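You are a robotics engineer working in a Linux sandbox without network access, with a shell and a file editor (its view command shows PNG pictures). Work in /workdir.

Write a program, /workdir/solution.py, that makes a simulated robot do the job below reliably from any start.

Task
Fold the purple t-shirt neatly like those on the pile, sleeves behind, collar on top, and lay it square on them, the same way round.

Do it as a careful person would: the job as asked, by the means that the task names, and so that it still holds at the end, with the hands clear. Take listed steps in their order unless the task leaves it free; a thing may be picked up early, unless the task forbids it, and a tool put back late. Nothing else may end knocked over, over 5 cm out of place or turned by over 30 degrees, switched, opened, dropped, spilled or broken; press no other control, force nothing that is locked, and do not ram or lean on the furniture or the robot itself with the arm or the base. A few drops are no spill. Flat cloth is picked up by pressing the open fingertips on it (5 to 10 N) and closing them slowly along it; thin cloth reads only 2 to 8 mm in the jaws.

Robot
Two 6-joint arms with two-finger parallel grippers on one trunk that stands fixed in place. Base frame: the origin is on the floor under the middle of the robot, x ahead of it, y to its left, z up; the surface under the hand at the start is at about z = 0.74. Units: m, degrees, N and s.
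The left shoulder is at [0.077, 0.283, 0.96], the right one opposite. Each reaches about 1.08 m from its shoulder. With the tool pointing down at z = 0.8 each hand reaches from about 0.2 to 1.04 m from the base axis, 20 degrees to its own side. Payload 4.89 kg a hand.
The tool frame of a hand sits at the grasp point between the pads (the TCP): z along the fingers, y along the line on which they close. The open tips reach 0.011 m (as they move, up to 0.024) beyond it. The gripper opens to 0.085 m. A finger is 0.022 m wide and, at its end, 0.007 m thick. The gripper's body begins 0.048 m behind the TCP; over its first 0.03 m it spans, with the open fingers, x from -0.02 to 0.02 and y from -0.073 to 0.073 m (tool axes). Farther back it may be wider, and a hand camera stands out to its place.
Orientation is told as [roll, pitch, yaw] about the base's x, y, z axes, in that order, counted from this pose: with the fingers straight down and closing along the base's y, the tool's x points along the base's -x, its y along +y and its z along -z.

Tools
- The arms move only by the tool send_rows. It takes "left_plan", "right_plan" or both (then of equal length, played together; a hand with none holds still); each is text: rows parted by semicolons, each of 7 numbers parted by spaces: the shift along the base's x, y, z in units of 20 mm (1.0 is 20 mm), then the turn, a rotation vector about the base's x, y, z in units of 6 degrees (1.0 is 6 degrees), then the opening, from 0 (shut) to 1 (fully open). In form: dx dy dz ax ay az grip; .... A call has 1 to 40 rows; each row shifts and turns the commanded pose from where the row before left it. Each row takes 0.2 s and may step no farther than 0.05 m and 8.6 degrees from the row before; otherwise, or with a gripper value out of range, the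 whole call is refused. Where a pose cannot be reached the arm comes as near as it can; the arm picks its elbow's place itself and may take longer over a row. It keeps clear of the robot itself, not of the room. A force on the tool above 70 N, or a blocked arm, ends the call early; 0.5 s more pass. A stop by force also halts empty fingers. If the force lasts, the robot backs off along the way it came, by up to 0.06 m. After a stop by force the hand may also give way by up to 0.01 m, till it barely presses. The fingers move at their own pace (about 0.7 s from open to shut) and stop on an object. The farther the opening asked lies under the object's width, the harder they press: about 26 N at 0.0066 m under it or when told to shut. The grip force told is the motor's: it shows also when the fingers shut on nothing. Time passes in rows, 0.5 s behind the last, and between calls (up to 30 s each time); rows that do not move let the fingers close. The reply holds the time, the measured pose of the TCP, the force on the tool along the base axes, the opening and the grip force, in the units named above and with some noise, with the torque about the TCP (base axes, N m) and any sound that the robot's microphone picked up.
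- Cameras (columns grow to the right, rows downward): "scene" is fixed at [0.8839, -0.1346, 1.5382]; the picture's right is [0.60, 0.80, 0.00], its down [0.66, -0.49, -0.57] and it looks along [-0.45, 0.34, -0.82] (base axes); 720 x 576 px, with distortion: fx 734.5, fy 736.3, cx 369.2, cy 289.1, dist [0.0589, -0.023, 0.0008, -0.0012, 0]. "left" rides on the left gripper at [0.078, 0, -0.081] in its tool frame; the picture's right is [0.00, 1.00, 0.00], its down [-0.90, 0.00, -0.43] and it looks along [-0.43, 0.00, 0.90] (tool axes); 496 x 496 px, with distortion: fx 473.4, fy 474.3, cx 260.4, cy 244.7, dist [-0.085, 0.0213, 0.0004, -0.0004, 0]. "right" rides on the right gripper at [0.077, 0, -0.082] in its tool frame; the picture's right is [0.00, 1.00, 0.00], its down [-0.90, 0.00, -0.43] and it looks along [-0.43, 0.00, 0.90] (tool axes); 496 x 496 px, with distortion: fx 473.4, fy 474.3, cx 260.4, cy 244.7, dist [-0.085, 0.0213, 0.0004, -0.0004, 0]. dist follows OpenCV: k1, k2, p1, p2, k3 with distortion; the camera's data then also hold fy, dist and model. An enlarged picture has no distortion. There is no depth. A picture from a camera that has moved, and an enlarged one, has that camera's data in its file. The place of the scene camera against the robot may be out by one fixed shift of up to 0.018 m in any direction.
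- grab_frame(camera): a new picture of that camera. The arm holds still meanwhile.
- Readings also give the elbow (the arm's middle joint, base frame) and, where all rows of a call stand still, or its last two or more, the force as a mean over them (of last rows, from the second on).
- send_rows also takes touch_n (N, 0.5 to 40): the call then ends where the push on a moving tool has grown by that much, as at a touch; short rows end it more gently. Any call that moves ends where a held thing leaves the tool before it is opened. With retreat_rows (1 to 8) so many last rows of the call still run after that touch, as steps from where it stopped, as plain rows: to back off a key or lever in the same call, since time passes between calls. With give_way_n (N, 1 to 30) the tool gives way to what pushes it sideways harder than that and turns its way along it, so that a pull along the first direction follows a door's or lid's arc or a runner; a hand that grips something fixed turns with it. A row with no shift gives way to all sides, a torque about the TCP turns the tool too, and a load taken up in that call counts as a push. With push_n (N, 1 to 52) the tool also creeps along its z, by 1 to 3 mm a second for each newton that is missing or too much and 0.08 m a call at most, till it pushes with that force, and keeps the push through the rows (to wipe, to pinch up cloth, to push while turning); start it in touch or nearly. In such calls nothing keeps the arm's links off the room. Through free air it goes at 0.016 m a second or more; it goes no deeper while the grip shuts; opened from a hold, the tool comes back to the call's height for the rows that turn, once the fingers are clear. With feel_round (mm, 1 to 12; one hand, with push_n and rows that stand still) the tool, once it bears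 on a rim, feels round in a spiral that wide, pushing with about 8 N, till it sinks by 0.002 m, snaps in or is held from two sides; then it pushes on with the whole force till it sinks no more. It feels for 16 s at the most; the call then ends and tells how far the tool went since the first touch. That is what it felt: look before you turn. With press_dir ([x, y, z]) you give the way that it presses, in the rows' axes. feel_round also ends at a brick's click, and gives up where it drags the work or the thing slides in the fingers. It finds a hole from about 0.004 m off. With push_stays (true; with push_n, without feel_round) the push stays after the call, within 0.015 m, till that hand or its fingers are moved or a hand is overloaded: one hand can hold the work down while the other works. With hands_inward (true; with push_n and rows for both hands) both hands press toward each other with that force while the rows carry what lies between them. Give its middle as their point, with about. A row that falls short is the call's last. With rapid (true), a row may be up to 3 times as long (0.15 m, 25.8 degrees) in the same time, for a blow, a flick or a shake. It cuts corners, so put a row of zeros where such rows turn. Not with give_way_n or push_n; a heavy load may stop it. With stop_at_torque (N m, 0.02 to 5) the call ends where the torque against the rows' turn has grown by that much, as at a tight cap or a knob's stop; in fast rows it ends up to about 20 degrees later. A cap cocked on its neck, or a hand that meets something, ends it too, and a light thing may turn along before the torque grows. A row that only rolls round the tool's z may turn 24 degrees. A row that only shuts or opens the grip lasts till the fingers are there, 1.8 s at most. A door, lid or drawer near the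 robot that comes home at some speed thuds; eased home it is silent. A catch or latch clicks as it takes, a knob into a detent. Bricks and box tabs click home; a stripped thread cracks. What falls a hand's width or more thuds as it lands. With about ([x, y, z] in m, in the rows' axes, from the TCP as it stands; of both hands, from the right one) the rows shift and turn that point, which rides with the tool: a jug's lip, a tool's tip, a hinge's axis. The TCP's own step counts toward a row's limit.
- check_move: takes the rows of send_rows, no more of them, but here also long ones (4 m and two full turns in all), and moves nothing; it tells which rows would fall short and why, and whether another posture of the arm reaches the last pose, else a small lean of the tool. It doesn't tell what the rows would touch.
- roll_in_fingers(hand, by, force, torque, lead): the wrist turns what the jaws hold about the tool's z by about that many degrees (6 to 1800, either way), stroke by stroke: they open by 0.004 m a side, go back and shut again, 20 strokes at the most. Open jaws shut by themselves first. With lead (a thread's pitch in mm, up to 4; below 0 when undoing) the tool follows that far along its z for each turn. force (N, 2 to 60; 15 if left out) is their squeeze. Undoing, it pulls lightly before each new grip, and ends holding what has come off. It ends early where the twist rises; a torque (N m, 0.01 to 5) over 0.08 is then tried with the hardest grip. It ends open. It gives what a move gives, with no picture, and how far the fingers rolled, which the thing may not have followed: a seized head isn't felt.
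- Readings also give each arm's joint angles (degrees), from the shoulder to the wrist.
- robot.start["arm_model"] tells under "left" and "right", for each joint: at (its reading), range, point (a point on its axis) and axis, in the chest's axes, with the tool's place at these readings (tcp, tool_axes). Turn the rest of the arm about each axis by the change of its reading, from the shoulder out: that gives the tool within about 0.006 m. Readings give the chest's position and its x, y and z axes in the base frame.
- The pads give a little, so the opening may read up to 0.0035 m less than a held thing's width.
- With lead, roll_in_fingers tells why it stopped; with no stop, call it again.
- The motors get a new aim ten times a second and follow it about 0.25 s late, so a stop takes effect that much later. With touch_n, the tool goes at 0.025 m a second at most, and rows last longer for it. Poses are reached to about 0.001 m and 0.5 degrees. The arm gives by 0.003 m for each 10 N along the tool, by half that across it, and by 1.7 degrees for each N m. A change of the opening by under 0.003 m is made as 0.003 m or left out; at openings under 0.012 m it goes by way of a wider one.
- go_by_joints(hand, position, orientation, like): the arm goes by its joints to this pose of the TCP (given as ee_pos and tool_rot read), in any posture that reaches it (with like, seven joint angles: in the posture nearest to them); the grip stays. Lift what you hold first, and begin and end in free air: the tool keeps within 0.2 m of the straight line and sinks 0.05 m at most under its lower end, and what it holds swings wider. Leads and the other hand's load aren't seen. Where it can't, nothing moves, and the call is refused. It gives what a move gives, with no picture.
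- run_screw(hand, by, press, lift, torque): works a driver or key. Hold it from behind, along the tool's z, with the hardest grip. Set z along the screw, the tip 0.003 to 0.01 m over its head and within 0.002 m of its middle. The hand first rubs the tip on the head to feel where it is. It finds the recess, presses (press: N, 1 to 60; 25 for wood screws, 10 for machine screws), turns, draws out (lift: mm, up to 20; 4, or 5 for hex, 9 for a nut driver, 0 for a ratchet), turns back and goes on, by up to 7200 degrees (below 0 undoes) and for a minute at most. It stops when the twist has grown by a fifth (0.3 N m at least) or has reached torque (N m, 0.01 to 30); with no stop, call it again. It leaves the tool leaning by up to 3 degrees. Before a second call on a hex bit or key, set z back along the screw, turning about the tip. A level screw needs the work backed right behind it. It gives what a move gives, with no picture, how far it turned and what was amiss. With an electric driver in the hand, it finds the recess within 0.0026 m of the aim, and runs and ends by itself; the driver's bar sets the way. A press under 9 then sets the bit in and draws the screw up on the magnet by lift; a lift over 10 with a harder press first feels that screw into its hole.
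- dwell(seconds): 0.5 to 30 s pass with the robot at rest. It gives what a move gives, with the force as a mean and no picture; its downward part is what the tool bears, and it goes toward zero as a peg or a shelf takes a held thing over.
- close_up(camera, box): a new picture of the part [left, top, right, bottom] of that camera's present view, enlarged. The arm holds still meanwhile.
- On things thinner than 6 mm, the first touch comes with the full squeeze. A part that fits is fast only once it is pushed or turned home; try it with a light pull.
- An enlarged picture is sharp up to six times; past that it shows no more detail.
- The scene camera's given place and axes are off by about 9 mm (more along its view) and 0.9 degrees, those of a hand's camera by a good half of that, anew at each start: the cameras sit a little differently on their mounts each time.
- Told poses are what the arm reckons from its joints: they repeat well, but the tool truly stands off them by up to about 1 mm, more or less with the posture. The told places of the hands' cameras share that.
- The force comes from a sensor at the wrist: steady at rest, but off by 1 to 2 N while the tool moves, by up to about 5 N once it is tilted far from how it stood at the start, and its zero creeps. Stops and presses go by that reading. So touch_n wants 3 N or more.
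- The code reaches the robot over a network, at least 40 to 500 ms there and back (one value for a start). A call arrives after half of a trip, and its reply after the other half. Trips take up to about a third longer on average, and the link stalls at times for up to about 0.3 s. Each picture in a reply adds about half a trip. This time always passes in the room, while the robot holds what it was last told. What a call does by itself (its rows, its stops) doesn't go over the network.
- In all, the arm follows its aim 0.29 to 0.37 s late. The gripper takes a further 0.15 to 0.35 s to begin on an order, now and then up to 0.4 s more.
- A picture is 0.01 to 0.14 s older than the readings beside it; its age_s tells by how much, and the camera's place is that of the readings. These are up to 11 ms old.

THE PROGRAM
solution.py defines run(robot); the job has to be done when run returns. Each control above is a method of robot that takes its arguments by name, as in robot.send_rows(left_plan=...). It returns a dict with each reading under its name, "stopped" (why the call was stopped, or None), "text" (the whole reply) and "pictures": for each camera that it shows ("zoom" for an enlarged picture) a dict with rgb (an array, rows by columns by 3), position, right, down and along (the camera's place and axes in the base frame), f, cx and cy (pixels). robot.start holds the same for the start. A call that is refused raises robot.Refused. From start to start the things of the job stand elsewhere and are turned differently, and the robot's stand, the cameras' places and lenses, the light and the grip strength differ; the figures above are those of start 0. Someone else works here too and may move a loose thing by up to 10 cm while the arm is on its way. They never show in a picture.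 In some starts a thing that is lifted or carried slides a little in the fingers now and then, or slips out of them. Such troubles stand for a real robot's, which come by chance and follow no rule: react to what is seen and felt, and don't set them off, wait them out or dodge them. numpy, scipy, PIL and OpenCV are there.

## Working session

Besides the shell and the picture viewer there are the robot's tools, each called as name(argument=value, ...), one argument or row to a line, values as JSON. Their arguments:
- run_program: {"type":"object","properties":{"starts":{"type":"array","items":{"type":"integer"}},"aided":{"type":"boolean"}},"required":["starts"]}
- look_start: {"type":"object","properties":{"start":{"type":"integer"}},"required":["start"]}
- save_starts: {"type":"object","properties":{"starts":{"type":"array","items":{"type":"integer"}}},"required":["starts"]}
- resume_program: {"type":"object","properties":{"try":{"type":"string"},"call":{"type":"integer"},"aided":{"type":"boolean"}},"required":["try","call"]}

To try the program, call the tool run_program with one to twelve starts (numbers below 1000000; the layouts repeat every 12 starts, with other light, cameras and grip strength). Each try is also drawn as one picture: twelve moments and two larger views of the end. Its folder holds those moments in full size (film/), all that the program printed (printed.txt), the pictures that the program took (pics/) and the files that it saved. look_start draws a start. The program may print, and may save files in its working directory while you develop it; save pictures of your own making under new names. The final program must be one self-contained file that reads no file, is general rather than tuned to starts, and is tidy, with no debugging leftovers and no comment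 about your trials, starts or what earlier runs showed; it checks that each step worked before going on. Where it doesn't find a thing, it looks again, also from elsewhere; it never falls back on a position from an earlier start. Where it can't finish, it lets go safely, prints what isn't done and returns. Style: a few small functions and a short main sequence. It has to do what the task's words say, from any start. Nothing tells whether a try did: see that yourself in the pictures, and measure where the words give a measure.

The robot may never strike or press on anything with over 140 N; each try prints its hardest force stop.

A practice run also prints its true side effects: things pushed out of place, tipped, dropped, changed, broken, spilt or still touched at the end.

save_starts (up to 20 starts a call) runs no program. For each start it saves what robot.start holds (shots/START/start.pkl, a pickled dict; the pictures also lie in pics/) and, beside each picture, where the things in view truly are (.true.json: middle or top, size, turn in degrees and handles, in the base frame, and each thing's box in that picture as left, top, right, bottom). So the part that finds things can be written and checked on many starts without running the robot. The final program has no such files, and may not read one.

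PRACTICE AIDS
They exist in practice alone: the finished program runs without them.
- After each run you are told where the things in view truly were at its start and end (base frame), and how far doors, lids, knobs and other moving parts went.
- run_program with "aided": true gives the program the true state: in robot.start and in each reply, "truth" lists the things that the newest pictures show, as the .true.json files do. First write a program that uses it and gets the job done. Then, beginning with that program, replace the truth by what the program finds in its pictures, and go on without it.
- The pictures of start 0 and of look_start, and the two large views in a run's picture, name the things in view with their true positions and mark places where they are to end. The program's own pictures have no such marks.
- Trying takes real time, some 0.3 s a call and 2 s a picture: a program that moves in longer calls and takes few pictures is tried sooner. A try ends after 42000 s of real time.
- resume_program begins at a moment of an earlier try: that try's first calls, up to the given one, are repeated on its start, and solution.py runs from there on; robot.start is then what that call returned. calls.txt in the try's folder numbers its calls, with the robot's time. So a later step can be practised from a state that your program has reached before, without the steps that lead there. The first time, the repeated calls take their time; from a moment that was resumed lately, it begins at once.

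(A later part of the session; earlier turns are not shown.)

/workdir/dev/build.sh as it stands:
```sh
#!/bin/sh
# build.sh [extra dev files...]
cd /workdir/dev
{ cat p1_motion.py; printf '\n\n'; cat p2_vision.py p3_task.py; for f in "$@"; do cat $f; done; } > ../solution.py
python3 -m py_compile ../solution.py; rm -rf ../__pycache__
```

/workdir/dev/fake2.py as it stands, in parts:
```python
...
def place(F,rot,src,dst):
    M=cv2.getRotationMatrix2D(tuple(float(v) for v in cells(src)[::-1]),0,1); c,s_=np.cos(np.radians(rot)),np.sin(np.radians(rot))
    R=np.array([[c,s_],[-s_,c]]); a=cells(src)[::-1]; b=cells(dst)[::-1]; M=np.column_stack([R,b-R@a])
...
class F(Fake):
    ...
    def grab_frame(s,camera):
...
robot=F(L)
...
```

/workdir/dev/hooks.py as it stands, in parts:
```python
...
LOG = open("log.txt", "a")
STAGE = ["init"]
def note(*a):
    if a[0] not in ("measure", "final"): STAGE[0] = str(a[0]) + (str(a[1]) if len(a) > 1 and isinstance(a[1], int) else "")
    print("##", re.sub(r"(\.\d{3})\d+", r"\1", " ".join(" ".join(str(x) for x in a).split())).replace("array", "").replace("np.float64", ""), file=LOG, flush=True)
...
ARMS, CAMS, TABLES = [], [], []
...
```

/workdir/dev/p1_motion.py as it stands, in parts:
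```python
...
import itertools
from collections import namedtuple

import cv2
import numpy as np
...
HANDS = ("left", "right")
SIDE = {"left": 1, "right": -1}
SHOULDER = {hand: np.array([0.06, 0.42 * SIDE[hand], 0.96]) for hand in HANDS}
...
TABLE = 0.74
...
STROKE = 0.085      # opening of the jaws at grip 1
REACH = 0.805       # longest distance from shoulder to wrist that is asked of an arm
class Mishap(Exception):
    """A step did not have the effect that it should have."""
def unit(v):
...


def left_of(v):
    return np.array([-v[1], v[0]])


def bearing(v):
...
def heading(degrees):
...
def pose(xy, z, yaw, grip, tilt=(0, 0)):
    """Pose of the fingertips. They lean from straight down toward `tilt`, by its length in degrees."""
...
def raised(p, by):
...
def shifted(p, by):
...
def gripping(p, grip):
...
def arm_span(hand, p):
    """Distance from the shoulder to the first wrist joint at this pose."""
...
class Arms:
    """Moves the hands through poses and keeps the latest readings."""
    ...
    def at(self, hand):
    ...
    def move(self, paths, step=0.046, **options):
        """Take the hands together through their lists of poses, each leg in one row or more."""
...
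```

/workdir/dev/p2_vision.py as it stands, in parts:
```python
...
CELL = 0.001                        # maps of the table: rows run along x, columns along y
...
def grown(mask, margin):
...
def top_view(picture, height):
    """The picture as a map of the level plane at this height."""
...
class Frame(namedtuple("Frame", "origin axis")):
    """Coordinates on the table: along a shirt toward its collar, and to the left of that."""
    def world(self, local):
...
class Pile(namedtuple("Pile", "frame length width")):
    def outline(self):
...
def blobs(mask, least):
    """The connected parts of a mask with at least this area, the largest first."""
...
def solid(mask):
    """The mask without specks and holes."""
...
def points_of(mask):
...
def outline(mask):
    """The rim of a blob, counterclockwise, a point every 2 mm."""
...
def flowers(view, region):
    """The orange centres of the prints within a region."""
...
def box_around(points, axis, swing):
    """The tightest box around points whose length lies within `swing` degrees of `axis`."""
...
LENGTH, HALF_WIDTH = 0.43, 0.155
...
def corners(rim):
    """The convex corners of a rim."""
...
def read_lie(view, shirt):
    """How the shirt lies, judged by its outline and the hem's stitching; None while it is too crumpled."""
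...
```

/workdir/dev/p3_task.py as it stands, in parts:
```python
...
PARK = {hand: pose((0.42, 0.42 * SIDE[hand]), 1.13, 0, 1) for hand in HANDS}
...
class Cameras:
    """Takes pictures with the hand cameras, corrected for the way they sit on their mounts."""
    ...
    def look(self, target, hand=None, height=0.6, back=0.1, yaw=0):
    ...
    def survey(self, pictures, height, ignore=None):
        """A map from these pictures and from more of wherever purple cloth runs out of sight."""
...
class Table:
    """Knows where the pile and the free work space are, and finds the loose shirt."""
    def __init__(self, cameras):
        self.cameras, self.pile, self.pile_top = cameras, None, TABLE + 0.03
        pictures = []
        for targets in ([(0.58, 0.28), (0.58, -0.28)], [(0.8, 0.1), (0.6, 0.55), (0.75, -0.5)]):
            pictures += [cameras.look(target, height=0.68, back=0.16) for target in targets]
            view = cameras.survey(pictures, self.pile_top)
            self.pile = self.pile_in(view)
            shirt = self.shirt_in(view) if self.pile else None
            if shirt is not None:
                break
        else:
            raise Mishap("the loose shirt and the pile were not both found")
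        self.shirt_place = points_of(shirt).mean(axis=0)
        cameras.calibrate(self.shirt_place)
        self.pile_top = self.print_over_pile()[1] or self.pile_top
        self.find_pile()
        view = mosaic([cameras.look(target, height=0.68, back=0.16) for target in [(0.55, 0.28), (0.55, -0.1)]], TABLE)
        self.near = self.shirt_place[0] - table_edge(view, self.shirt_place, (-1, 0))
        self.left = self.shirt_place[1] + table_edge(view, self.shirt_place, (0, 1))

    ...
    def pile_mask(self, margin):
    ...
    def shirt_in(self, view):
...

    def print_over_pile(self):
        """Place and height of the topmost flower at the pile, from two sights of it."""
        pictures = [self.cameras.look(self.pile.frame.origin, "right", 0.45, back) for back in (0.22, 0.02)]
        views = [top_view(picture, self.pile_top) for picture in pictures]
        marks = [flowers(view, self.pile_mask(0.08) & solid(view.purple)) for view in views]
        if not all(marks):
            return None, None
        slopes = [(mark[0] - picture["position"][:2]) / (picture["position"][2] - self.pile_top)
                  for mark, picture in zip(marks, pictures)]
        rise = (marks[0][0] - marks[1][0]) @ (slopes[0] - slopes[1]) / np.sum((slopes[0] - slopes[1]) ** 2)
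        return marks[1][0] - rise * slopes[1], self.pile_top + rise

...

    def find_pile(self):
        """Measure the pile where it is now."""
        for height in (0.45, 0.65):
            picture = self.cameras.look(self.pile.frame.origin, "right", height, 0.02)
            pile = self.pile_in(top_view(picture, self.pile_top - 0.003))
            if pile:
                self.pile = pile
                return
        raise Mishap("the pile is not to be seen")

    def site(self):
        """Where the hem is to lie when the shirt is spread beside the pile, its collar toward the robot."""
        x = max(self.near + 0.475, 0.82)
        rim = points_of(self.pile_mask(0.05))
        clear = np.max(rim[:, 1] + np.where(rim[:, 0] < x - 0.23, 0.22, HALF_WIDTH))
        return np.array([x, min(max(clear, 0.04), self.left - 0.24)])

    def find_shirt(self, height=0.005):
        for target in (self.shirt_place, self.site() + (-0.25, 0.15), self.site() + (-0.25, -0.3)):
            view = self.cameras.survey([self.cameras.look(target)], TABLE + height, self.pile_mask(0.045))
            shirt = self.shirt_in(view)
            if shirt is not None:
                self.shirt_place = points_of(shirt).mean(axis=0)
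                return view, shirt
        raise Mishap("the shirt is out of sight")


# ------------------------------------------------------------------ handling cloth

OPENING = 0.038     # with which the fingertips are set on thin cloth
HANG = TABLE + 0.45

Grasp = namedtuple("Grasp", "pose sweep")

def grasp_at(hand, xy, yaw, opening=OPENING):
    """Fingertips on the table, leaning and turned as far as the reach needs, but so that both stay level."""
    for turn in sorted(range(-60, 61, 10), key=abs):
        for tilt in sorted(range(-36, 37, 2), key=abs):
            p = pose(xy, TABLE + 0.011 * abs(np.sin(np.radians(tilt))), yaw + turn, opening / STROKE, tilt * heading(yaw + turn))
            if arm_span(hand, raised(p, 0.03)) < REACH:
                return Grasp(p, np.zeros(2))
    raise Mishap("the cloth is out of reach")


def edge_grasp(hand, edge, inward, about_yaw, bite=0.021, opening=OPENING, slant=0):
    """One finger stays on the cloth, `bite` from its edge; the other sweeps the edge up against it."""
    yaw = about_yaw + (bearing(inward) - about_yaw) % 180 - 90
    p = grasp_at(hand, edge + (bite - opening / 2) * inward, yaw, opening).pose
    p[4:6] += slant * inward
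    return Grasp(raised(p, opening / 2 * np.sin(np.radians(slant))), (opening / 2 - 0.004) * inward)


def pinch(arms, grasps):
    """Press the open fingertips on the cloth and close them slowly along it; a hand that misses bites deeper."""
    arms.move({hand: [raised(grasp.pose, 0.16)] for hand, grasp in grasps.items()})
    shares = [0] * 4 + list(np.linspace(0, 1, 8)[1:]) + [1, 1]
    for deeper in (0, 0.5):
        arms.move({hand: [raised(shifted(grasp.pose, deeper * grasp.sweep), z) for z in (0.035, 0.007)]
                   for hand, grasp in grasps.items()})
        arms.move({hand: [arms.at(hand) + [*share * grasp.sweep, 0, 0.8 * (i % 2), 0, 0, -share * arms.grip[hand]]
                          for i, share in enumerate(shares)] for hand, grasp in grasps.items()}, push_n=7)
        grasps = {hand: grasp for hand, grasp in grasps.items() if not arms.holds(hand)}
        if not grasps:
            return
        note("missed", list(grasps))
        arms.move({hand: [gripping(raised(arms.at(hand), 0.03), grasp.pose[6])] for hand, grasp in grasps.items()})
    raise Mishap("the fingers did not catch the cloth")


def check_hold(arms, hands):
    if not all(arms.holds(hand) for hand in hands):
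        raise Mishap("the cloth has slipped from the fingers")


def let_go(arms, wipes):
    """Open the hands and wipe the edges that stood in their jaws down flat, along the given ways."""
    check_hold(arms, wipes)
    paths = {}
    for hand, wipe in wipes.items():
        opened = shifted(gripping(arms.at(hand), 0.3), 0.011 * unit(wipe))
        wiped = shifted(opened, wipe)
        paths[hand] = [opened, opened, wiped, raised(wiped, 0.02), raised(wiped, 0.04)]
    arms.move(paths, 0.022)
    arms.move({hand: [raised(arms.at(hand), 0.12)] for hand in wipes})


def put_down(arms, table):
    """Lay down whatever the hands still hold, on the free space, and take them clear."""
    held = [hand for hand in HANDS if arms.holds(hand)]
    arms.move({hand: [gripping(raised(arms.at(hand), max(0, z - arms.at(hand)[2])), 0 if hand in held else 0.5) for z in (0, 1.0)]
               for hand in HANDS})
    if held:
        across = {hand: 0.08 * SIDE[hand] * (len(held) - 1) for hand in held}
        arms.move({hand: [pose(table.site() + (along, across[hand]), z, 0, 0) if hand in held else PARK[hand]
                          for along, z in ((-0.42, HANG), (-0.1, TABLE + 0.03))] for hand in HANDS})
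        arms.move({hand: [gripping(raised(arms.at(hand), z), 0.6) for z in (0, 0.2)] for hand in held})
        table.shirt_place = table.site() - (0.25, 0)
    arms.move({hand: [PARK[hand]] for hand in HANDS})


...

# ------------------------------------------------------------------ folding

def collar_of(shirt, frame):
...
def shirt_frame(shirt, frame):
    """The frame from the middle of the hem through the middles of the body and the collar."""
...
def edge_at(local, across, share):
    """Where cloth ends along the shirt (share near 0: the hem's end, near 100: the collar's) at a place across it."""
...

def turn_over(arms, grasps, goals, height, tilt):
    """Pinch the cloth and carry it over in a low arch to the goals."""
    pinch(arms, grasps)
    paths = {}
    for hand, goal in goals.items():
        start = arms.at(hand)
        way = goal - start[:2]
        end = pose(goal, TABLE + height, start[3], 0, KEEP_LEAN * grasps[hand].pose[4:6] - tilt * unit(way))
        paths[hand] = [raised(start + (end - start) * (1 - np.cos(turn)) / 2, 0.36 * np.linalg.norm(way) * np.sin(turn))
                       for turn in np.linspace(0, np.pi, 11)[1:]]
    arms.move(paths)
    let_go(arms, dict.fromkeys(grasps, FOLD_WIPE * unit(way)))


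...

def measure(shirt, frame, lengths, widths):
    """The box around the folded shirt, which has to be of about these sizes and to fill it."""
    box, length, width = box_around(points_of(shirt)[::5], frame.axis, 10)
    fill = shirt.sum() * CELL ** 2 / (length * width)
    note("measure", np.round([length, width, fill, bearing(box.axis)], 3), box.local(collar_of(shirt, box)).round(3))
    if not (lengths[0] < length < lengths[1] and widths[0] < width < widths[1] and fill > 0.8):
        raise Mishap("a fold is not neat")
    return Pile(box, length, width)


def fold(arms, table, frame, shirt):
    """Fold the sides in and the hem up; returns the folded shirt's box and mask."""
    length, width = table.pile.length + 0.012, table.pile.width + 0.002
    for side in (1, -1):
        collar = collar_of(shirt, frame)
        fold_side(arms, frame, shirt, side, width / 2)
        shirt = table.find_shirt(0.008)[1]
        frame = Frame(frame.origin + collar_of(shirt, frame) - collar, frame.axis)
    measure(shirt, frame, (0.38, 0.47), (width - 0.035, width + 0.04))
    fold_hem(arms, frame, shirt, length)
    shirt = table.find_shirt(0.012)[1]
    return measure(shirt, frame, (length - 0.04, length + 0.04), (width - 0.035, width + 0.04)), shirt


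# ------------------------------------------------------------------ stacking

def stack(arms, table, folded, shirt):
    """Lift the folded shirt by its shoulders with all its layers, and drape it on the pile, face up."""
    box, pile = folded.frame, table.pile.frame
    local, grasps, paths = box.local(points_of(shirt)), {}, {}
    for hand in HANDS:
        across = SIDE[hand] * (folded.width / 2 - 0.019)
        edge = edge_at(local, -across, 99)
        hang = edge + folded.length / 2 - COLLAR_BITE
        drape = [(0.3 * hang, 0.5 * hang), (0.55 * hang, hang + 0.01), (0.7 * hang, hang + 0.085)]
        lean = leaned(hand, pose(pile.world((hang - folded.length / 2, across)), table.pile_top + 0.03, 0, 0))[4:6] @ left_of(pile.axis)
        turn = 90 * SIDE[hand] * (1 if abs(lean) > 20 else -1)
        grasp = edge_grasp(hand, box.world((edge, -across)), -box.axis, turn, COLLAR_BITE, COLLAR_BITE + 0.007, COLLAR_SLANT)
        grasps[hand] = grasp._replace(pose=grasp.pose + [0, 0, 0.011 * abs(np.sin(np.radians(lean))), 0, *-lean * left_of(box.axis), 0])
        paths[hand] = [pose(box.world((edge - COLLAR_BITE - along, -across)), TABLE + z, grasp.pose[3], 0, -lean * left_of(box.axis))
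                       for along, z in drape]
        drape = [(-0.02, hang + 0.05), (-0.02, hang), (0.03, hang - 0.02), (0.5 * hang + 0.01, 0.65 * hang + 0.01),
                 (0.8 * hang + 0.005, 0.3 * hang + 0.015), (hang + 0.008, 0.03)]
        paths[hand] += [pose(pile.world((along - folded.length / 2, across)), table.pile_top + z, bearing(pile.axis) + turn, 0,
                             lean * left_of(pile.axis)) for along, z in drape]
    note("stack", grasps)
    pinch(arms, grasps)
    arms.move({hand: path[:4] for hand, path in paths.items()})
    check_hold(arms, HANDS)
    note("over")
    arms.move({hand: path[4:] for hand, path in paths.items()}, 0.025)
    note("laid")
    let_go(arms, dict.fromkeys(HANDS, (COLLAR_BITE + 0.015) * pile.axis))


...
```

```bash
cd /workdir/dev; python3 - <<'E'
s=open('p3_task.py').read()
def rep(a,b,cnt=1):
    global s
    assert s.count(a)>=1,a
    s=s.replace(a,b)
def between(a,b,new):
    global s
    i=s.index(a); j=s.index(b,i) if b else len(s); s=s[:i]+new+s[j:]
rep('''        self.cameras, self.pile, self.pile_top = cameras, None, TABLE + 0.03
''','''        self.cameras, self.pile, self.pile_top, self.loaded = cameras, None, TABLE + 0.03, False
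''')
rep("self.pile_top = self.print_over_pile()[1] or self.pile_top","self.pile_top = self.top_of_pile()[1] or self.pile_top")
between("    def print_over_pile","    def find_pile",'''    def top_of_pile(self):
        """Place and height of the topmost flower at the pile, from two sights of it, and the picture from above."""
        pictures = [self.cameras.look(self.pile.frame.origin, "right", 0.45, back) for back in (0.22, 0.02)]
        views = [top_view(picture, self.pile_top) for picture in pictures]
        marks = [flowers(view, self.pile_mask(0.08) & solid(view.purple)) for view in views]
        if not all(marks):
            return None, None, pictures[1]
        slopes = [(mark[0] - picture["position"][:2]) / (picture["position"][2] - self.pile_top)
                  for mark, picture in zip(marks, pictures)]
        rise = (marks[0][0] - marks[1][0]) @ (slopes[0] - slopes[1]) / np.sum((slopes[0] - slopes[1]) ** 2)
        return marks[1][0] - rise * slopes[1], self.pile_top + rise, pictures[1]

''')
between("        x = max(self.near + 0.475","    def find_shirt",'''        x = np.clip(0.82, self.near + 0.475, self.near + 0.57)
        rim = points_of(self.pile_mask(0.05))
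        clear = np.max(rim[:, 1] + np.where(rim[:, 0] < x - 0.23, 0.22, HALF_WIDTH))
        return np.array([x, max(clear, min(0.04, self.left - 0.36))])

''')
between("def grasp_at","def check_hold",'''def grasp_at(hand, xy, yaw, opening=OPENING):
    """Fingertips on the table, leaning and turned as far as the reach needs, but so that both stay level."""
    for turn in sorted(range(-60, 61, 10), key=abs):
        for tilt in sorted(range(-36, 37, 2), key=abs):
            p = pose(xy, TABLE + 0.011 * abs(np.sin(np.radians(tilt))), yaw + turn, opening / STROKE, tilt * heading(yaw + turn))
            if arm_span(hand, raised(p, 0.03)) < REACH:
                return Grasp(p, np.zeros(3))
    raise Mishap("the cloth is out of reach")


def edge_grasp(hand, edge, inward, about_yaw, bite=0.021, opening=OPENING, slant=0, sink=1):
    """One finger stays on the cloth, `bite` from its edge; the other sweeps the edge up against it."""
    yaw = about_yaw + (bearing(inward) - about_yaw) % 180 - 90
    half, rise = opening / 2 * heading(slant)
    p = grasp_at(hand, edge + (bite - half) * inward, yaw, opening).pose
    p[4:6] += slant * inward
    return Grasp(raised(p, rise), np.append((half - 0.004) * inward, -sink * rise))


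def pinch(arms, grasps):
    """Press the open fingertips on the cloth and close them slowly along it; a hand that misses bites deeper."""
    arms.move({hand: [raised(grasp.pose, 0.06)] for hand, grasp in grasps.items()})
    shares = [0] * 5 + list(np.linspace(0, 1, 8)[1:]) + [1, 1]
    for deeper in (0, 0.5):
        arms.move({hand: [raised(shifted(grasp.pose, deeper * grasp.sweep[:2]), z) for z in (0.03, 0.007)]
                   for hand, grasp in grasps.items()})
        arms.move({hand: [arms.at(hand) + [*share * grasp.sweep, 0.8 * (i % 2), 0, 0, -share * arms.grip[hand]]
                          for i, share in enumerate(shares)] for hand, grasp in grasps.items()}, push_n=7)
        grasps = {hand: grasp for hand, grasp in grasps.items() if not arms.holds(hand)}
        if not grasps:
            return
        note("missed", list(grasps))
        arms.move({hand: [gripping(raised(arms.at(hand), 0.03), grasp.pose[6])] for hand, grasp in grasps.items()})
    raise Mishap("the fingers did not catch the cloth")


''')
between("def put_down","# ------------------------------------------------------------------ folding",'''def open_and_park(arms):
    """Open the hands and take them away, the farther one first, since the other may be under its arm."""
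    arms.move({hand: [gripping(raised(arms.at(hand), z), 0.5) for z in (0, 0, 0.02)] for hand in HANDS})
    for hand in sorted(HANDS, key=lambda hand: -arms.at(hand)[0]):
        with suppress(Mishap):
            arms.move({hand: [raised(arms.at(hand), max(0, 0.95 - arms.at(hand)[2])), PARK[hand]]})


def put_down(arms, table):
    """Lay down on the free space whatever hangs from the hands, and take them clear."""
    held = [hand for hand in HANDS if arms.holds(hand) and arms.at(hand)[2] > TABLE + 0.04]
    with suppress(Mishap):
        if held:
            if len(held) == 1:
                free = HANDS[held == ["left"]]
                arms.move({free: [gripping(raised(arms.at(free), 0.04), 0.5), PARK[free]]})
            paths = {}
            for hand in held:
                here, across = arms.at(hand), 0.09 * SIDE[hand] * (len(held) - 1)
                yaw = here[3] - hand_line([arms.at(name)[:2] for name in held]) if len(held) == 2 else 0
                paths[hand] = [raised(here, max(0, HANG - 0.1 - here[2]))]
                paths[hand] += [pose(table.site() + (along, across), z, yaw, 0) for along, z in ((-0.4, HANG), (-0.04, TABLE + 0.03))]
            arms.move(paths)
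            table.shirt_place = table.site() - (0.22, 0)
    with suppress(Mishap):
        open_and_park(arms)


# ------------------------------------------------------------------ spreading

def hand_line(places):
    """By how much the line from the right hand's place to the left one's is turned from the base's y."""
    return (bearing(places[0] - places[1]) + 90) % 360 - 180


def lay_out(arms, table, places, run):
    """Lift the shirt by two places, stretch it between the hands and drape it along a run on the table."""
    yaw, gap = hand_line(places), np.linalg.norm(places[0] - places[1])
    pinch(arms, {hand: grasp_at(hand, place, yaw) for hand, place in zip(HANDS, places)})

    def carry(stations, **options):
        arms.move({hand: [pose((x, y) + SIDE[hand] * width / 2 * heading(angle + 90), z, angle, 0)
                          for x, y, z, angle, width in stations] for hand in HANDS}, **options)

    def station(along, z, width):
        return (*run.world((along, 0)), z, bearing(run.axis), width)

    width = min(gap, 0.38) - 0.015
    carry(np.linspace((*np.mean(places, axis=0), TABLE + 0.1, yaw, gap - 0.005), station(0.12, HANG, width), 6))
    carry([station(0.12, HANG, 0.4)], touch_n=3)
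    check_hold(arms, HANDS)
    width = np.linalg.norm(arms.at("left")[:2] - arms.at("right")[:2]) - 0.002
    carry([station(0, HANG - 0.015, width), station(0.4, TABLE + 0.036, width), station(0.46, TABLE + 0.011, width)])
    let_go(arms, {hand: 0.03 * SIDE[hand] * left_of(run.axis) + 0.005 * run.axis for hand in HANDS})
    table.shirt_place = run.world((0.25, 0))


def face_up(view, shirt):
    return np.sum(shirt & ~view.purple & ~grown(~shirt, 0.01)) * CELL ** 2 > 0.0008


def can_take(table, places):
    """Whether the left and the right hand can pinch these places together."""
    reach = max(np.linalg.norm(place - SHOULDER[hand][:2]) for hand, place in zip(HANDS, places))
    on_table = all(x > table.near + 0.012 and y < table.left - 0.012 for x, y in places)
    crossed = np.sign(places[0][0] - places[1][0]) * np.mean(places, axis=0)[1] > 0.22 and abs(hand_line(places)) > 65
    return reach < 1.02 and on_table and abs(hand_line(places)) < 118 and not crossed and np.linalg.norm(places[0] - places[1]) > 0.16


def holds_on(table, view, shirt, lie, by_hem):
    """Ways to lift the shirt, the most useful first: (whether by the hem, the hands' places, the run)."""
    def in_order(places):
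        return sorted(places, key=lambda place: -bearing(place + (0.6, 0)))

    site, rim, found = table.site(), outline(shirt), []
    start = np.array([max(0.385, site[0] - 0.435), site[1] - 0.19])
    if lie:
        hem = lie.hem + [0.011 * (lie.frame.axis - side * left_of(lie.frame.axis)) for side in (1, -1)]
        shoulders = [rim[np.argmin(np.linalg.norm(rim - lie.frame.world((0.4, across)), axis=1))] - 0.022 * lie.frame.axis
                     for across in (0.11, -0.11)]
        found = [(True, hem[::1 if face_up(view, shirt) else -1], Frame(site - (0.46, 0), heading(0))),
                 (False, in_order(shoulders), Frame(start + (0.1, -0.04), heading(72)))][::-1 if by_hem and lie.span < 0.28 else 1]
    pairs = [pair for pair in itertools.combinations(corners(rim), 2) if np.linalg.norm(pair[0].place - pair[1].place) < 0.38]
    for pair in sorted(pairs, key=lambda pair: 0.001 * (pair[0].angle + pair[1].angle) - np.linalg.norm(pair[0].place - pair[1].place)):
        found.append((False, in_order([tip.place + 0.021 * tip.inward for tip in pair]), Frame(start, heading(58))))
    return [hold for hold in found if can_take(table, hold[1])]


def drag_out(arms, table, place, level):
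    """Lift the shirt with one hand and drape it on the free space."""
    hand = "left" if place[1] > 0.05 else "right"
    open_and_park(arms)
    grasp = grasp_at(hand, place, 0)
    pinch(arms, {hand: grasp._replace(pose=raised(grasp.pose, level - TABLE))})
    arms.move({hand: [raised(arms.at(hand), 0.1)]})
    put_down(arms, table)


def spread(arms, table):
    """Drape the shirt until it lies flat on its face with its collar toward the robot."""
    by_hem, failures = False, 0
    for attempt in range(ROUNDS):
        view, shirt = table.find_shirt()
        try:
            if shirt is None:
                note("offpile", attempt)
                drag_out(arms, table, table.pile.frame.world((0.07 - 0.06 * (failures % 3), 0)), table.pile_top + 0.02)
                continue
            lie = read_lie(view, shirt)
            holds = holds_on(table, view, shirt, lie, by_hem)
            note("spread", attempt, lie and (round(lie.fit, 3), round(lie.span, 3), round(bearing(lie.frame.axis))), face_up(view, shirt), holds[:1])
            if lie and lie.fit > 0.875 and lie.span > 0.25 and lie.frame.axis[0] < -0.96 and not face_up(view, shirt):
                return shirt_frame(shirt, lie.frame), shirt
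            if holds:
                by_hem, places, run = holds[failures % len(holds)]
                lay_out(arms, table, places, run)
            else:
                inner = points_of(shirt & ~grown(~shirt, 0.018))
                drag_out(arms, table, inner[np.argmin(np.linalg.norm(inner - table.site() + (0.25, 0), axis=1))], TABLE + 0.01)
            failures = 0
        except Mishap as mishap:
            note("mishap", mishap)
            put_down(arms, table)
            failures += 1
    raise Mishap("the shirt did not come to lie flat")


''')
between("    def find_shirt","# ------------------------------------------------------------------ handling",'''    def find_shirt(self, height=0.005):
        """A map and the shirt's mask in it, which is None if the shirt has been laid on the pile."""
        for target in (self.shirt_place, self.site() + (-0.25, 0.15), self.site() + (-0.25, -0.3), self.pile.frame.origin):
            view = self.cameras.survey([self.cameras.look(target)], TABLE + height, self.pile_mask(0.045))
            shirt = self.shirt_in(view)
            if shirt is not None:
                self.shirt_place = points_of(shirt).mean(axis=0)
                return view, shirt
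        if self.loaded:
            return view, None
        raise Mishap("the shirt is out of sight")


''')
between("def turn_over","def measure",'''def turn_over(arms, grasps, goals, height):
    """Pinch the cloth and carry it over in a low arch to the goals."""
    pinch(arms, grasps)
    paths = {}
    for hand, goal in goals.items():
        start = arms.at(hand)
        way = goal - start[:2]
        end = pose(goal, TABLE + height, start[3], 0, grasps[hand].pose[4:6])
        paths[hand] = [raised(start + (end - start) * (1 - np.cos(turn)) / 2, 0.36 * np.linalg.norm(way) * np.sin(turn))
                       for turn in np.linspace(0, np.pi, 11)[1:]]
    arms.move(paths)
    let_go(arms, dict.fromkeys(grasps, 0.03 * unit(way)))


def fold_side(arms, frame, shirt, side, half_width):
    """Fold one side with its sleeve onto the back: the left hand takes the hem's corner, the right one the sleeve."""
    rim = frame.local(outline(shirt)) * (1, side)
    inward = -side * left_of(frame.axis)
    edges = {"left": rim[np.argmax(np.where(abs(rim[:, 0] - 0.018) < 0.004, rim[:, 1], -1))],
             "right": rim[np.argmax(rim @ (0.15, 1))] - (0.012, 0)}
    short, slant = {"left": 0.008, "right": SLEEVE_SHORT}, {"left": 10 if side < 0 else 0, "right": 0}
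    grasps = {hand: edge_grasp(hand, frame.world(edge * (1, side)), inward, 0, slant=slant[hand]) for hand, edge in edges.items()}
    goals = {hand: frame.world((edge[0], side * (2 * half_width - edge[1] + short[hand]))) for hand, edge in edges.items()}
    note("side", side, edges, goals, frame)
    turn_over(arms, grasps, goals, 0.016)


def fold_hem(arms, frame, shirt, length):
    """Fold the lower half onto the back of the upper one."""
    local = frame.local(points_of(shirt))
    top = np.percentile(local[:, 0], 99.9)
    low, high = (np.percentile(local[abs(local[:, 0] - top + below) < 0.02, 1], [99, 1]).mean() for below in (0.39, 0.07))
    grasps, goals = {}, {}
    for hand in HANDS:
        across = -0.068 * SIDE[hand]
        hem = edge_at(local, low + across, 0.7)
        grasps[hand] = edge_grasp(hand, frame.world((hem, low + across)), frame.axis, -90 * SIDE[hand])
        goals[hand] = frame.world((2 * (top - length) - hem - 0.035, high + across))
    note("hem", top, low, high, goals, frame)
    turn_over(arms, grasps, goals, 0.022)


''')
between("def fold(arms","# ------------------------------------------------------------------ stacking",'''def fold(arms, table, frame, shirt):
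    """Fold the sides in and the hem up; returns the folded shirt's box and mask."""
    length, width = table.pile.length + 0.018, table.pile.width + 0.003
    for side in (1, -1):
        collar = collar_of(shirt, frame)
        fold_side(arms, frame, shirt, side, width / 2)
        shirt = table.find_shirt(0.008)[1]
        frame = Frame(frame.origin + collar_of(shirt, frame) - collar, frame.axis)
    strip = measure(shirt, frame, (0.39, 0.46), (width - 0.022, width + 0.025))
    fold_hem(arms, strip.frame, shirt, length)
    shirt = table.find_shirt(0.012)[1]
    return measure(shirt, strip.frame, (length - 0.025, length + 0.015), (width - 0.022, width + 0.025)), shirt


''')
rep("box, length, width = box_around(points_of(shirt)[::5], frame.axis, 10)","box, length, width = box_around(points_of(shirt)[::5], frame.axis, 16)")
rep("fill > 0.8)","fill > 0.9)")
rep("COLLAR_BITE, COLLAR_BITE + 0.007, COLLAR_SLANT)","COLLAR_BITE, (COLLAR_BITE + 0.006) / heading(COLLAR_SLANT)[0], COLLAR_SLANT, COLLAR_SINK)")
rep("pile.world((along - folded.length / 2, across))","pile.world((along - folded.length / 2 - 0.003, across))")
between("    pinch(arms, grasps)\n    arms.move({hand: path[:4]",None,'''    pinch(arms, grasps)
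    arms.move({hand: path[:1] for hand, path in paths.items()})
    note("lift")
    table.loaded = True
    arms.move({hand: path[1:4] for hand, path in paths.items()})
    check_hold(arms, HANDS)
    note("over")
    arms.move({hand: path[4:] for hand, path in paths.items()}, 0.025)
    let_go(arms, dict.fromkeys(HANDS, (COLLAR_BITE + 0.015) * pile.axis))


def check_stack(table):
    """The shirt has to lie on the pile with its print up, and within the pile's outline."""
    note("done")
    flower, top, picture = table.top_of_pile()
    cloth = max(blobs(solid(top_view(picture, table.pile_top + 0.02).purple), 0.001), key=lambda blob: np.sum(blob & table.pile_mask(0)))
    local = table.pile.frame.local(points_of(cloth))
    note("final", flower is not None and (table.pile.frame.local(flower).round(3), round(top - table.pile_top, 3)), local.min(axis=0).round(3), local.max(axis=0).round(3))
    table.cameras.look(table.pile.frame.origin, "right", 0.27, 0.18, 70)


def run(robot):
    arms = Arms(robot)
    table = Table(Cameras(arms))
    note("table", table.pile, table.pile_top, table.near, table.left, table.site())
    try:
        folded, shirt = fold(arms, table, *spread(arms, table))
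        table.find_pile()
        stack(arms, table, folded, shirt)
        check_stack(table)
    except Mishap as mishap:
        note("mishap", mishap)
        put_down(arms, table)
    if REDO:
        PREFIX[0] = "re"
        spread(arms, table)
''')
open('p3_task.py','w').write(s)
s=open('p1_motion.py').read()
s=s.replace("from collections import namedtuple\n","from collections import namedtuple\nfrom contextlib import suppress\n")
open('p1_motion.py','w').write(s)
s=open('hooks.py').read()
s=s.replace('STAGE = ["init"]','STAGE, PREFIX = ["init"], [""]').replace("STAGE[0] = str(a[0])","STAGE[0] = PREFIX[0] + str(a[0])")
open('hooks.py','w').write(s)
E
cat > var4.py <<'E'


k = K % 12
ROUNDS, REDO = 6, True
SLEEVE_SHORT = 0.02
COLLAR_BITE = 0.044
COLLAR_SLANT = [22, 27, 32][k % 3]
COLLAR_SINK = [1, 0.4][(k // 3) % 2]
_note = note
def note(*a):
    _note(*a)
    if a[0] in ("over", "lift") or a[0] == "missed":
        for cam in HANDS: ARMS[0].robot.grab_frame(camera=cam)
E
./build.sh hooks.py var4.py; cat fake.py | head -50; for L in 1 5 8; do python3 fake2.py $L 2>&1 | tail -22 | cut -c1-200; done
```

```text
import pickle, numpy as np, sys, os
from scipy.spatial.transform import Rotation as Rot
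class Fake:
    class Refused(Exception): pass
    def __init__(s,n=0,truth=None):
        s.start=pickle.load(open(f'/workdir/shots/{n}/start.pkl','rb')); s.st=dict(s.start); s.truth=truth; s.hook=None
    def send_rows(s,left_plan=None,right_plan=None,**kw):
        ns=set()
        for h,plan in (("left",left_plan),("right",right_plan)):
            if not plan: continue
            rows=np.array([[float(v) for v in r.split()] for r in plan.split(";")]); ns.add(len(rows))
            k=3 if kw.get("rapid") else 1
            assert len(rows)<=40
            assert np.linalg.norm(rows[:,:3],axis=1).max()*0.02<=0.05*k,(h,rows)
            assert np.linalg.norm(rows[:,3:6],axis=1).max()*6<=8.6*k,(h,rows)
            assert rows[:,6].min()>=0 and rows[:,6].max()<=1
            p=np.array(s.st[h+"_ee_pos"]); R=Rot.from_euler("xyz",s.st[h+"_tool_rot"],degrees=True)
            for r in rows:
                p=p+r[:3]*0.02; R=Rot.from_rotvec(r[3:6]*6,degrees=True)*R
                if s.hook: s.hook(h,p,R)
            s.st[h+"_ee_pos"]=p.round(4).tolist(); s.st[h+"_tool_rot"]=R.as_euler("xyz",degrees=True).round(1).tolist(); s.st[h+"_gripper_width"]=max(0.004,rows[-1,6]*0.085)
        assert len(ns)==1
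        s.st["clock"]=round(s.st["clock"]+0.2*ns.pop()+0.7,1)
        return dict(s.st,stopped=None,text="",pictures={})
    def grab_frame(s,camera): return dict(s.st,truth=s.truth,text="")
## lift
## over
## done
## final (([-0.028, 0. ]), (0.0)) [-0.107 -0.087] [0.103 0.088]
## offpile 0
## offpile 1
## offpile 2
## offpile 3
## offpile 4
## offpile 5
Traceback (most recent call last):
  File "<string>", line 922, in run
  File "<string>", line 880, in run
  File "<string>", line 730, in spread
Mishap: the shirt did not come to lie flat
[224 send2 t=394.9 real=12] l: [0.42, 0.
Traceback (most recent call last):
  File "<string>", line 922, in run
  File "<string>", line 880, in run
  File "<string>", line 730, in spread
Mishap: the shirt did not come to lie flat

## lift
## over
## done
## final (([-0.028, 0. ]), (-0.0)) [-0.104 -0.087] [0.106 0.088]
## offpile 0
## offpile 1
## offpile 2
## offpile 3
## offpile 4
## offpile 5
Traceback (most recent call last):
  File "<string>", line 922, in run
  File "<string>", line 880, in run
  File "<string>", line 730, in spread
Mishap: the shirt did not come to lie flat
[224 send2 t=395.3 real=13] l: [0.42, 0.
Traceback (most recent call last):
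  File "<string>", line 922, in run
  File "<string>", line 880, in run
  File "<string>", line 730, in spread
Mishap: the shirt did not come to lie flat

## lift
## over
## done
## final (([-0.028, 0.001]), (0.0)) [-0.104 -0.088] [0.106 0.087]
## offpile 0
## offpile 1
## offpile 2
## offpile 3
## offpile 4
## offpile 5
Traceback (most recent call last):
  File "<string>", line 922, in run
  File "<string>", line 880, in run
  File "<string>", line 730, in spread
Mishap: the shirt did not come to lie flat
[224 send2 t=376.5 real=13] l: [0.42, 0.
Traceback (most recent call last):
  File "<string>", line 922, in run
  File "<string>", line 880, in run
  File "<string>", line 730, in spread
Mishap: the shirt did not come to lie flat
```

```bash
cd /workdir/dev; python3 - <<'E'
s=open('p3_task.py').read()
def rep(a,b):
    global s
    assert s.count(a)==1,a
    s=s.replace(a,b)
i=s.index("    with suppress(Mishap):\n        if held:"); j=s.index("    with suppress(Mishap):\n        open_and_park")
s=s[:i]+'''    places, paths = [arms.at(hand)[:2] for hand in held], {}
    for hand in held:
        here, across = arms.at(hand), SIDE[hand] * np.linalg.norm(places[0] - places[-1]) / 2
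        yaw = here[3] - hand_line(places) if len(held) == 2 else 0
        paths[hand] = [raised(here, max(0, HANG - 0.1 - here[2]))]
        paths[hand] += [pose(table.site() + (along, across), z, yaw, 0) for along, z in ((-0.4, HANG), (-0.04, TABLE + 0.03))]
        table.shirt_place = table.site() - (0.22, 0)
    with suppress(Mishap):
        if len(held) == 1:
            free, = set(HANDS) - set(held)
            arms.move({free: [gripping(raised(arms.at(free), z), 0.5) for z in (0, 0.04)] + [PARK[free]]})
        if held:
            arms.move(paths)
'''+s[j:]
rep('''                return shirt_frame(shirt, lie.frame), shirt''','''                table.loaded = False
                return shirt_frame(shirt, lie.frame), shirt''')
open('p3_task.py','w').write(s)
E
./build.sh hooks.py var4.py; python3 fake2.py 9 2>&1 | head -16 | cut -c1-250
```

```text
## table Pile(frame=Frame(origin=([ 0.572, -0.187]), axis=([0.828, 0.559])), length=(0.212), width=(0.177)) 0.773 0.358 0.644 [0.833 0.213 ]
## spread 0 None False [(False, [([0.654, 0.185]), ([ 0.746, -0.018])], Frame(origin=([0.398, 0.023 ]), axis=([0.529, 0.848 ])))]
## spread 1 ((0.787), (0.204), 90) False [(True, ([[0.627, 0.100], [0.446, 0.101 ]]), Frame(origin=([0.373, 0.213 ]), axis=([1., 0.])))]
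## spread 2 ((0.914), (0.274), 180) False [(False, [([0.470, 0.312]), ([0.458, 0.097])], Frame(origin=([ 0.498, -0.017 ]), axis=([0.309, 0.951])))]
## side 1 {'left': ([0.021, 0.143]), 'right': ([0.304, 0.183])} {'left': ([0.814, 0.168 ]), 'right': ([0.530, 0.184 ])} Frame(origin=([0.834, 0.213]), axis=([-0.999 , -0.037]))
## side -1 {'left': ([0.017, 0.081]), 'right': ([0.371, 0.093])} {'left': ([0.814, 0.319]), 'right': ([0.460, 0.306])} Frame(origin=([0.835 , 0.212]), axis=([-0.999 , -0.037]))
## measure [ 0.42 0.191 0.99 -179.871] [0.202 0.005]
## hem 0.215 -0.001 0.001 {'left': ([0.488, 0.269]), 'right': ([0.479, 0.132])} Frame(origin=([0.628, 0.202 ]), axis=([-0.999, -0.002]))
## measure [ 0.215 0.192 0.978 -179.871] [0.096 0.005]
## stack {'left': Grasp(pose=([ 4.589e-01, 2.797e-01, 7.501e-01, -8.987e+01, 2.199e+01, 4.948e-02, 6.344e-01]), sweep=([ 2.099e-02, 4.723e-05, -4.040e-03])), 'right': Grasp(pose=([4.550e-01, 1.258e-01, 7.501e-01, 9.012e+01, 2.199e+01, 4.948e-02, 6.34
## lift
## over
## done
## final (([-0.028, -0. ]), (0.0)) [-0.104 -0.086] [0.107 0.088]
## offpile 0
## offpile 1
```

run_program(
  starts=[192,193,194,195,196,197,198,199,200,201,202,203],
  aided=true,
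)

```text
start 192: the program ran to its end; ended at 399 s after 173 calls; force stops 0; side effects: none; picture: runs/017_start192/film.png
truly, at the start (base frame, m): purple t-shirt middle [0.683, 0.095, 0.766], its own corners (two of the hem, then the upper outer ends) [[0.702, 0.094, 0.741], [0.652, 0.138, 0.741], [0.62, 0.166, 0.745], [0.768, 0.045, 0.741]], the middle of its top edge [0.647, 0.204, 0.741], 24% lying open; folded purple t-shirt middle [0.53, -0.288, 0.771], turned -84.0 degrees; folded purple t-shirt middle [0.542, -0.279, 0.75], turned -86.0 degrees
truly, at the end (base frame, m): purple t-shirt middle [0.622, 0.081, 0.747], its own corners (two of the hem, then the upper outer ends) [[0.848, 0.223, 0.742], [0.805, -0.039, 0.742], [0.532, -0.048, 0.741], [0.569, 0.246, 0.741]], the middle of its top edge [0.43, 0.074, 0.742], 86% lying open; folded purple t-shirt middle [0.53, -0.287, 0.771], turned -84.0 degrees; folded purple t-shirt middle [0.542, -0.279, 0.75], turned -86.0 degrees

start 193: the program ran to its end; ended at 406 s after 182 calls; force stops 0; side effects: none; picture: runs/017_start193/film.png
truly, at the start (base frame, m): purple t-shirt middle [0.747, 0.123, 0.766], its own corners (two of the hem, then the upper outer ends) [[0.766, 0.124, 0.741], [0.711, 0.162, 0.741], [0.676, 0.185, 0.745], [0.838, 0.084, 0.741]], the middle of its top edge [0.698, 0.227, 0.741], 24% lying open; folded purple t-shirt middle [0.783, -0.168, 0.771], turned -57.0 degrees; folded purple t-shirt middle [0.788, -0.163, 0.75], turned -60.0 degrees
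truly, at the end (base frame, m): purple t-shirt middle [0.639, 0.357, 0.749], its own corners (two of the hem, then the upper outer ends) [[0.875, 0.272, 0.754], [0.647, 0.315, 0.742], [0.514, 0.467, 0.741], [0.635, 0.148, 0.751]], the middle of its top edge [0.491, 0.327, 0.743], 57% lying open; folded purple t-shirt middle [0.789, -0.168, 0.75], turned -61.0 degrees
", line 923, in run
    _run(Spy(robot))
    ~~~~^^^^^^^^^^^^
  File "solution.py", line 881, in run
    spread(arms, table)
    ~~~~~~^^^^^^^^^^^^^
  File "solution.py", line 731, in spread
    raise Mishap("the shirt did not come to lie flat")
<run_path>.Mishap: the shirt did not come to lie flat

start 194: the program ran to its end; ended at 399 s after 180 calls; force stops 0; side effects: none; picture: runs/017_start194/film.png
truly, at the start (base frame, m): purple t-shirt middle [0.566, -0.033, 0.766], its own corners (two of the hem, then the upper outer ends) [[0.582, -0.043, 0.741], [0.56, 0.02, 0.741], [0.545, 0.059, 0.745], [0.617, -0.118, 0.741]], the middle of its top edge [0.587, 0.08, 0.741], 24% lying open; folded purple t-shirt middle [0.516, -0.263, 0.771], turned -109.0 degrees; folded purple t-shirt middle [0.525, -0.26, 0.75], turned -112.0 degrees
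truly, at the end (base frame, m): purple t-shirt middle [0.587, 0.226, 0.747], its own corners (two of the hem, then the upper outer ends) [[0.565, 0.211, 0.742], [0.504, 0.408, 0.751], [0.8, 0.22, 0.753], [0.434, 0.018, 0.749]], the middle of its top edge [0.674, 0.081, 0.742], 69% lying open
", line 923, in run
    _run(Spy(robot))
    ~~~~^^^^^^^^^^^^
  File "solution.py", line 881, in run
    spread(arms, table)
    ~~~~~~^^^^^^^^^^^^^
  File "solution.py", line 731, in spread
    raise Mishap("the shirt did not come to lie flat")
<run_path>.Mishap: the shirt did not come to lie flat

start 195: the program ran to its end; ended at 307 s after 130 calls; force stops 0; side effects: none; picture: runs/017_start195/film.png
truly, at the start (base frame, m): purple t-shirt middle [0.67, 0.031, 0.766], its own corners (two of the hem, then the upper outer ends) [[0.686, 0.019, 0.741], [0.669, 0.084, 0.741], [0.658, 0.125, 0.745], [0.713, -0.058, 0.741]], the middle of its top edge [0.702, 0.141, 0.741], 24% lying open; folded purple t-shirt middle [0.626, -0.251, 0.771], turned -87.0 degrees; folded purple t-shirt middle [0.638, -0.245, 0.75], turned -89.0 degrees
truly, at the end (base frame, m): purple t-shirt middle [0.701, 0.095, 0.746], its own corners (two of the hem, then the upper outer ends) [[0.866, 0.214, 0.746], [0.866, -0.056, 0.758], [0.635, -0.046, 0.741], [0.596, 0.301, 0.749]], the middle of its top edge [0.503, 0.08, 0.749], 78% lying open; folded purple t-shirt middle [0.626, -0.251, 0.771], turned -87.0 degrees; folded purple t-shirt middle [0.638, -0.245, 0.75], turned -89.0 degrees
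", line 923, in run
    _run(Spy(robot))
    ~~~~^^^^^^^^^^^^
  File "solution.py", line 881, in run
    spread(arms, table)
    ~~~~~~^^^^^^^^^^^^^
  File "solution.py", line 731, in spread
    raise Mishap("the shirt did not come to lie flat")
<run_path>.Mishap: the shirt did not come to lie flat

start 196: the program ran to its end; ended at 376 s after 158 calls; force stops 0; side effects: none; picture: runs/017_start196/film.png
truly, at the start (base frame, m): purple t-shirt middle [0.604, 0.044, 0.766], its own corners (two of the hem, then the upper outer ends) [[0.623, 0.04, 0.741], [0.581, 0.092, 0.741], [0.554, 0.125, 0.745], [0.68, -0.019, 0.741]], the middle of its top edge [0.588, 0.158, 0.741], 24% lying open; folded purple t-shirt middle [0.567, -0.243, 0.771], turned -83.0 degrees; folded purple t-shirt middle [0.579, -0.233, 0.75], turned -86.0 degrees
truly, at the end (base frame, m): purple t-shirt middle [0.612, 0.121, 0.745], its own corners (two of the hem, then the upper outer ends) [[0.841, 0.265, 0.742], [0.829, -0.046, 0.753], [0.529, -0.047, 0.741], [0.526, 0.266, 0.741]], the middle of its top edge [0.409, 0.126, 0.742], 91% lying open; folded purple t-shirt middle [0.567, -0.243, 0.771], turned -83.0 degrees

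start 197: the program ran to its end; ended at 329 s after 138 calls; force stops 0; side effects: none; picture: runs/017_start197/film.png
truly, at the start (base frame, m): purple t-shirt middle [0.587, -0.306, 0.766], its own corners (two of the hem, then the upper outer ends) [[0.606, -0.308, 0.741], [0.559, -0.261, 0.741], [0.528, -0.231, 0.745], [0.67, -0.36, 0.741]], the middle of its top edge [0.558, -0.195, 0.741], 24% lying open; folded purple t-shirt middle [0.512, -0.6, 0.771], turned -100.0 degrees; folded purple t-shirt middle [0.521, -0.602, 0.75], turned -103.0 degrees
truly, at the end (base frame, m): purple t-shirt middle [0.646, -0.1, 0.752], its own corners (two of the hem, then the upper outer ends) [[0.441, 0.035, 0.744], [0.459, -0.215, 0.742], [0.746, -0.208, 0.741], [0.626, -0.127, 0.751]], the middle of its top edge [0.835, -0.056, 0.742], 62% lying open; folded purple t-shirt middle [0.512, -0.6, 0.771], turned -100.0 degrees
", line 923, in run
    _run(Spy(robot))
    ~~~~^^^^^^^^^^^^
  File "solution.py", line 881, in run
    spread(arms, table)
    ~~~~~~^^^^^^^^^^^^^
  File "solution.py", line 731, in spread
    raise Mishap("the shirt did not come to lie flat")
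<run_path>.Mishap: the shirt did not come to lie flat

start 198: the program ran to its end; ended at 366 s after 172 calls; force stops 0; side effects: none; picture: runs/017_start198/film.png
truly, at the start (base frame, m): purple t-shirt middle [0.657, 0.128, 0.766], its own corners (two of the hem, then the upper outer ends) [[0.672, 0.116, 0.741], [0.659, 0.182, 0.741], [0.651, 0.223, 0.745], [0.695, 0.037, 0.741]], the middle of its top edge [0.696, 0.237, 0.741], 24% lying open; folded purple t-shirt middle [0.566, -0.235, 0.771], turned -103.0 degrees; folded purple t-shirt middle [0.576, -0.235, 0.75], turned -106.0 degrees
truly, at the end (base frame, m): purple t-shirt middle [0.621, 0.166, 0.745], its own corners (two of the hem, then the upper outer ends) [[0.831, 0.335, 0.751], [0.85, 0.07, 0.75], [0.559, -0.051, 0.744], [0.526, 0.3, 0.741]], the middle of its top edge [0.426, 0.143, 0.742], 89% lying open; folded purple t-shirt middle [0.566, -0.235, 0.771], turned -103.0 degrees

start 199: the program ran to its end; ended at 289 s after 113 calls; force stops 0; side effects: none; picture: runs/017_start199/film.png
truly, at the start (base frame, m): purple t-shirt middle [0.681, 0.133, 0.766], its own corners (two of the hem, then the upper outer ends) [[0.699, 0.13, 0.741], [0.656, 0.181, 0.741], [0.629, 0.213, 0.745], [0.758, 0.072, 0.741]], the middle of its top edge [0.661, 0.247, 0.741], 24% lying open; folded purple t-shirt middle [0.59, -0.363, 0.771], turned -66.0 degrees; folded purple t-shirt middle [0.597, -0.357, 0.75], turned -69.0 degrees
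truly, at the end (base frame, m): purple t-shirt middle [0.698, 0.028, 0.745], its own corners (two of the hem, then the upper outer ends) [[0.875, 0.173, 0.755], [0.868, -0.121, 0.755], [0.626, -0.123, 0.741], [0.622, 0.208, 0.741]], the middle of its top edge [0.5, 0.033, 0.742], 86% lying open; folded purple t-shirt middle [0.59, -0.363, 0.771], turned -66.0 degrees; folded purple t-shirt middle [0.597, -0.357, 0.75], turned -69.0 degrees

start 200: the program ran to its end; ended at 309 s after 146 calls; force stops 0; side effects: none; picture: runs/017_start200/film.png
truly, at the start (base frame, m): purple t-shirt middle [0.484, -0.038, 0.766], its own corners (two of the hem, then the upper outer ends) [[0.5, -0.048, 0.741], [0.478, 0.015, 0.741], [0.463, 0.054, 0.745], [0.535, -0.123, 0.741]], the middle of its top edge [0.505, 0.075, 0.741], 24% lying open; folded purple t-shirt middle [0.384, -0.368, 0.771], turned -114.0 degrees
truly, at the end (base frame, m): purple t-shirt middle [0.589, 0.028, 0.745], its own corners (two of the hem, then the upper outer ends) [[0.804, 0.127, 0.749], [0.802, -0.115, 0.742], [0.514, -0.111, 0.741], [0.504, 0.254, 0.75]], the middle of its top edge [0.395, 0.042, 0.742], 87% lying open; folded purple t-shirt middle [0.384, -0.368, 0.771], turned -114.0 degrees; folded purple t-shirt middle [0.393, -0.363, 0.75], turned -116.0 degrees

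start 201: the program ran to its end; ended at 343 s after 148 calls; force stops 0; side effects: none; picture: runs/017_start201/film.png
truly, at the start (base frame, m): purple t-shirt middle [0.675, 0.068, 0.766], its own corners (two of the hem, then the upper outer ends) [[0.692, 0.06, 0.741], [0.663, 0.12, 0.741], [0.645, 0.158, 0.745], [0.734, -0.011, 0.741]], the middle of its top edge [0.685, 0.183, 0.741], 24% lying open; folded purple t-shirt middle [0.576, -0.186, 0.771], turned -56.0 degrees; folded purple t-shirt middle [0.58, -0.18, 0.75], turned -58.0 degrees
truly, at the end (base frame, m): purple t-shirt middle [0.62, 0.221, 0.746], its own corners (two of the hem, then the upper outer ends) [[0.842, 0.367, 0.747], [0.841, 0.099, 0.742], [0.526, 0.084, 0.741], [0.491, 0.339, 0.757]], the middle of its top edge [0.427, 0.208, 0.742], 82% lying open

start 202: the program ran to its end; ended at 440 s after 178 calls; force stops 0; side effects: none; picture: runs/017_start202/film.png
truly, at the start (base frame, m): purple t-shirt middle [0.593, 0.093, 0.766], its own corners (two of the hem, then the upper outer ends) [[0.611, 0.087, 0.741], [0.574, 0.143, 0.741], [0.551, 0.178, 0.745], [0.662, 0.023, 0.741]], the middle of its top edge [0.587, 0.208, 0.741], 24% lying open; folded purple t-shirt middle [0.507, -0.298, 0.771], turned -87.0 degrees; folded purple t-shirt middle [0.518, -0.292, 0.75], turned -90.0 degrees; peg bowl middle [0.895, -0.5, 0.766], turned 90.0 degrees
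truly, at the end (base frame, m): purple t-shirt middle [0.676, 0.192, 0.757], its own corners (two of the hem, then the upper outer ends) [[0.727, 0.088, 0.759], [0.845, 0.159, 0.741], [0.796, 0.151, 0.75], [0.496, 0.309, 0.743]], the middle of its top edge [0.622, 0.163, 0.772], 37% lying open
", line 923, in run
    _run(Spy(robot))
    ~~~~^^^^^^^^^^^^
  File "solution.py", line 881, in run
    spread(arms, table)
    ~~~~~~^^^^^^^^^^^^^
  File "solution.py", line 731, in spread
    raise Mishap("the shirt did not come to lie flat")
<run_path>.Mishap: the shirt did not come to lie flat

start 203: the program ran to its end; ended at 404 s after 178 calls; force stops 0; side effects: none; picture: runs/017_start203/film.png
truly, at the start (base frame, m): purple t-shirt middle [0.638, -0.04, 0.766], its own corners (two of the hem, then the upper outer ends) [[0.657, -0.04, 0.741], [0.606, 0.003, 0.741], [0.574, 0.03, 0.745], [0.724, -0.088, 0.741]], the middle of its top edge [0.6, 0.069, 0.741], 24% lying open; folded purple t-shirt middle [0.618, -0.321, 0.771], turned -80.0 degrees; folded purple t-shirt middle [0.629, -0.309, 0.75], turned -83.0 degrees
truly, at the end (base frame, m): purple t-shirt middle [0.605, 0.153, 0.748], its own corners (two of the hem, then the upper outer ends) [[0.431, 0.011, 0.742], [0.616, -0.082, 0.752], [0.726, 0.15, 0.759], [0.662, 0.204, 0.741]], the middle of its top edge [0.621, 0.198, 0.76], 61% lying open
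", line 923, in run
    _run(Spy(robot))
    ~~~~^^^^^^^^^^^^
  File "solution.py", line 881, in run
    spread(arms, table)
    ~~~~~~^^^^^^^^^^^^^
  File "solution.py", line 731, in spread
    raise Mishap("the shirt did not come to lie flat")
<run_path>.Mishap: the shirt did not come to lie flat
```

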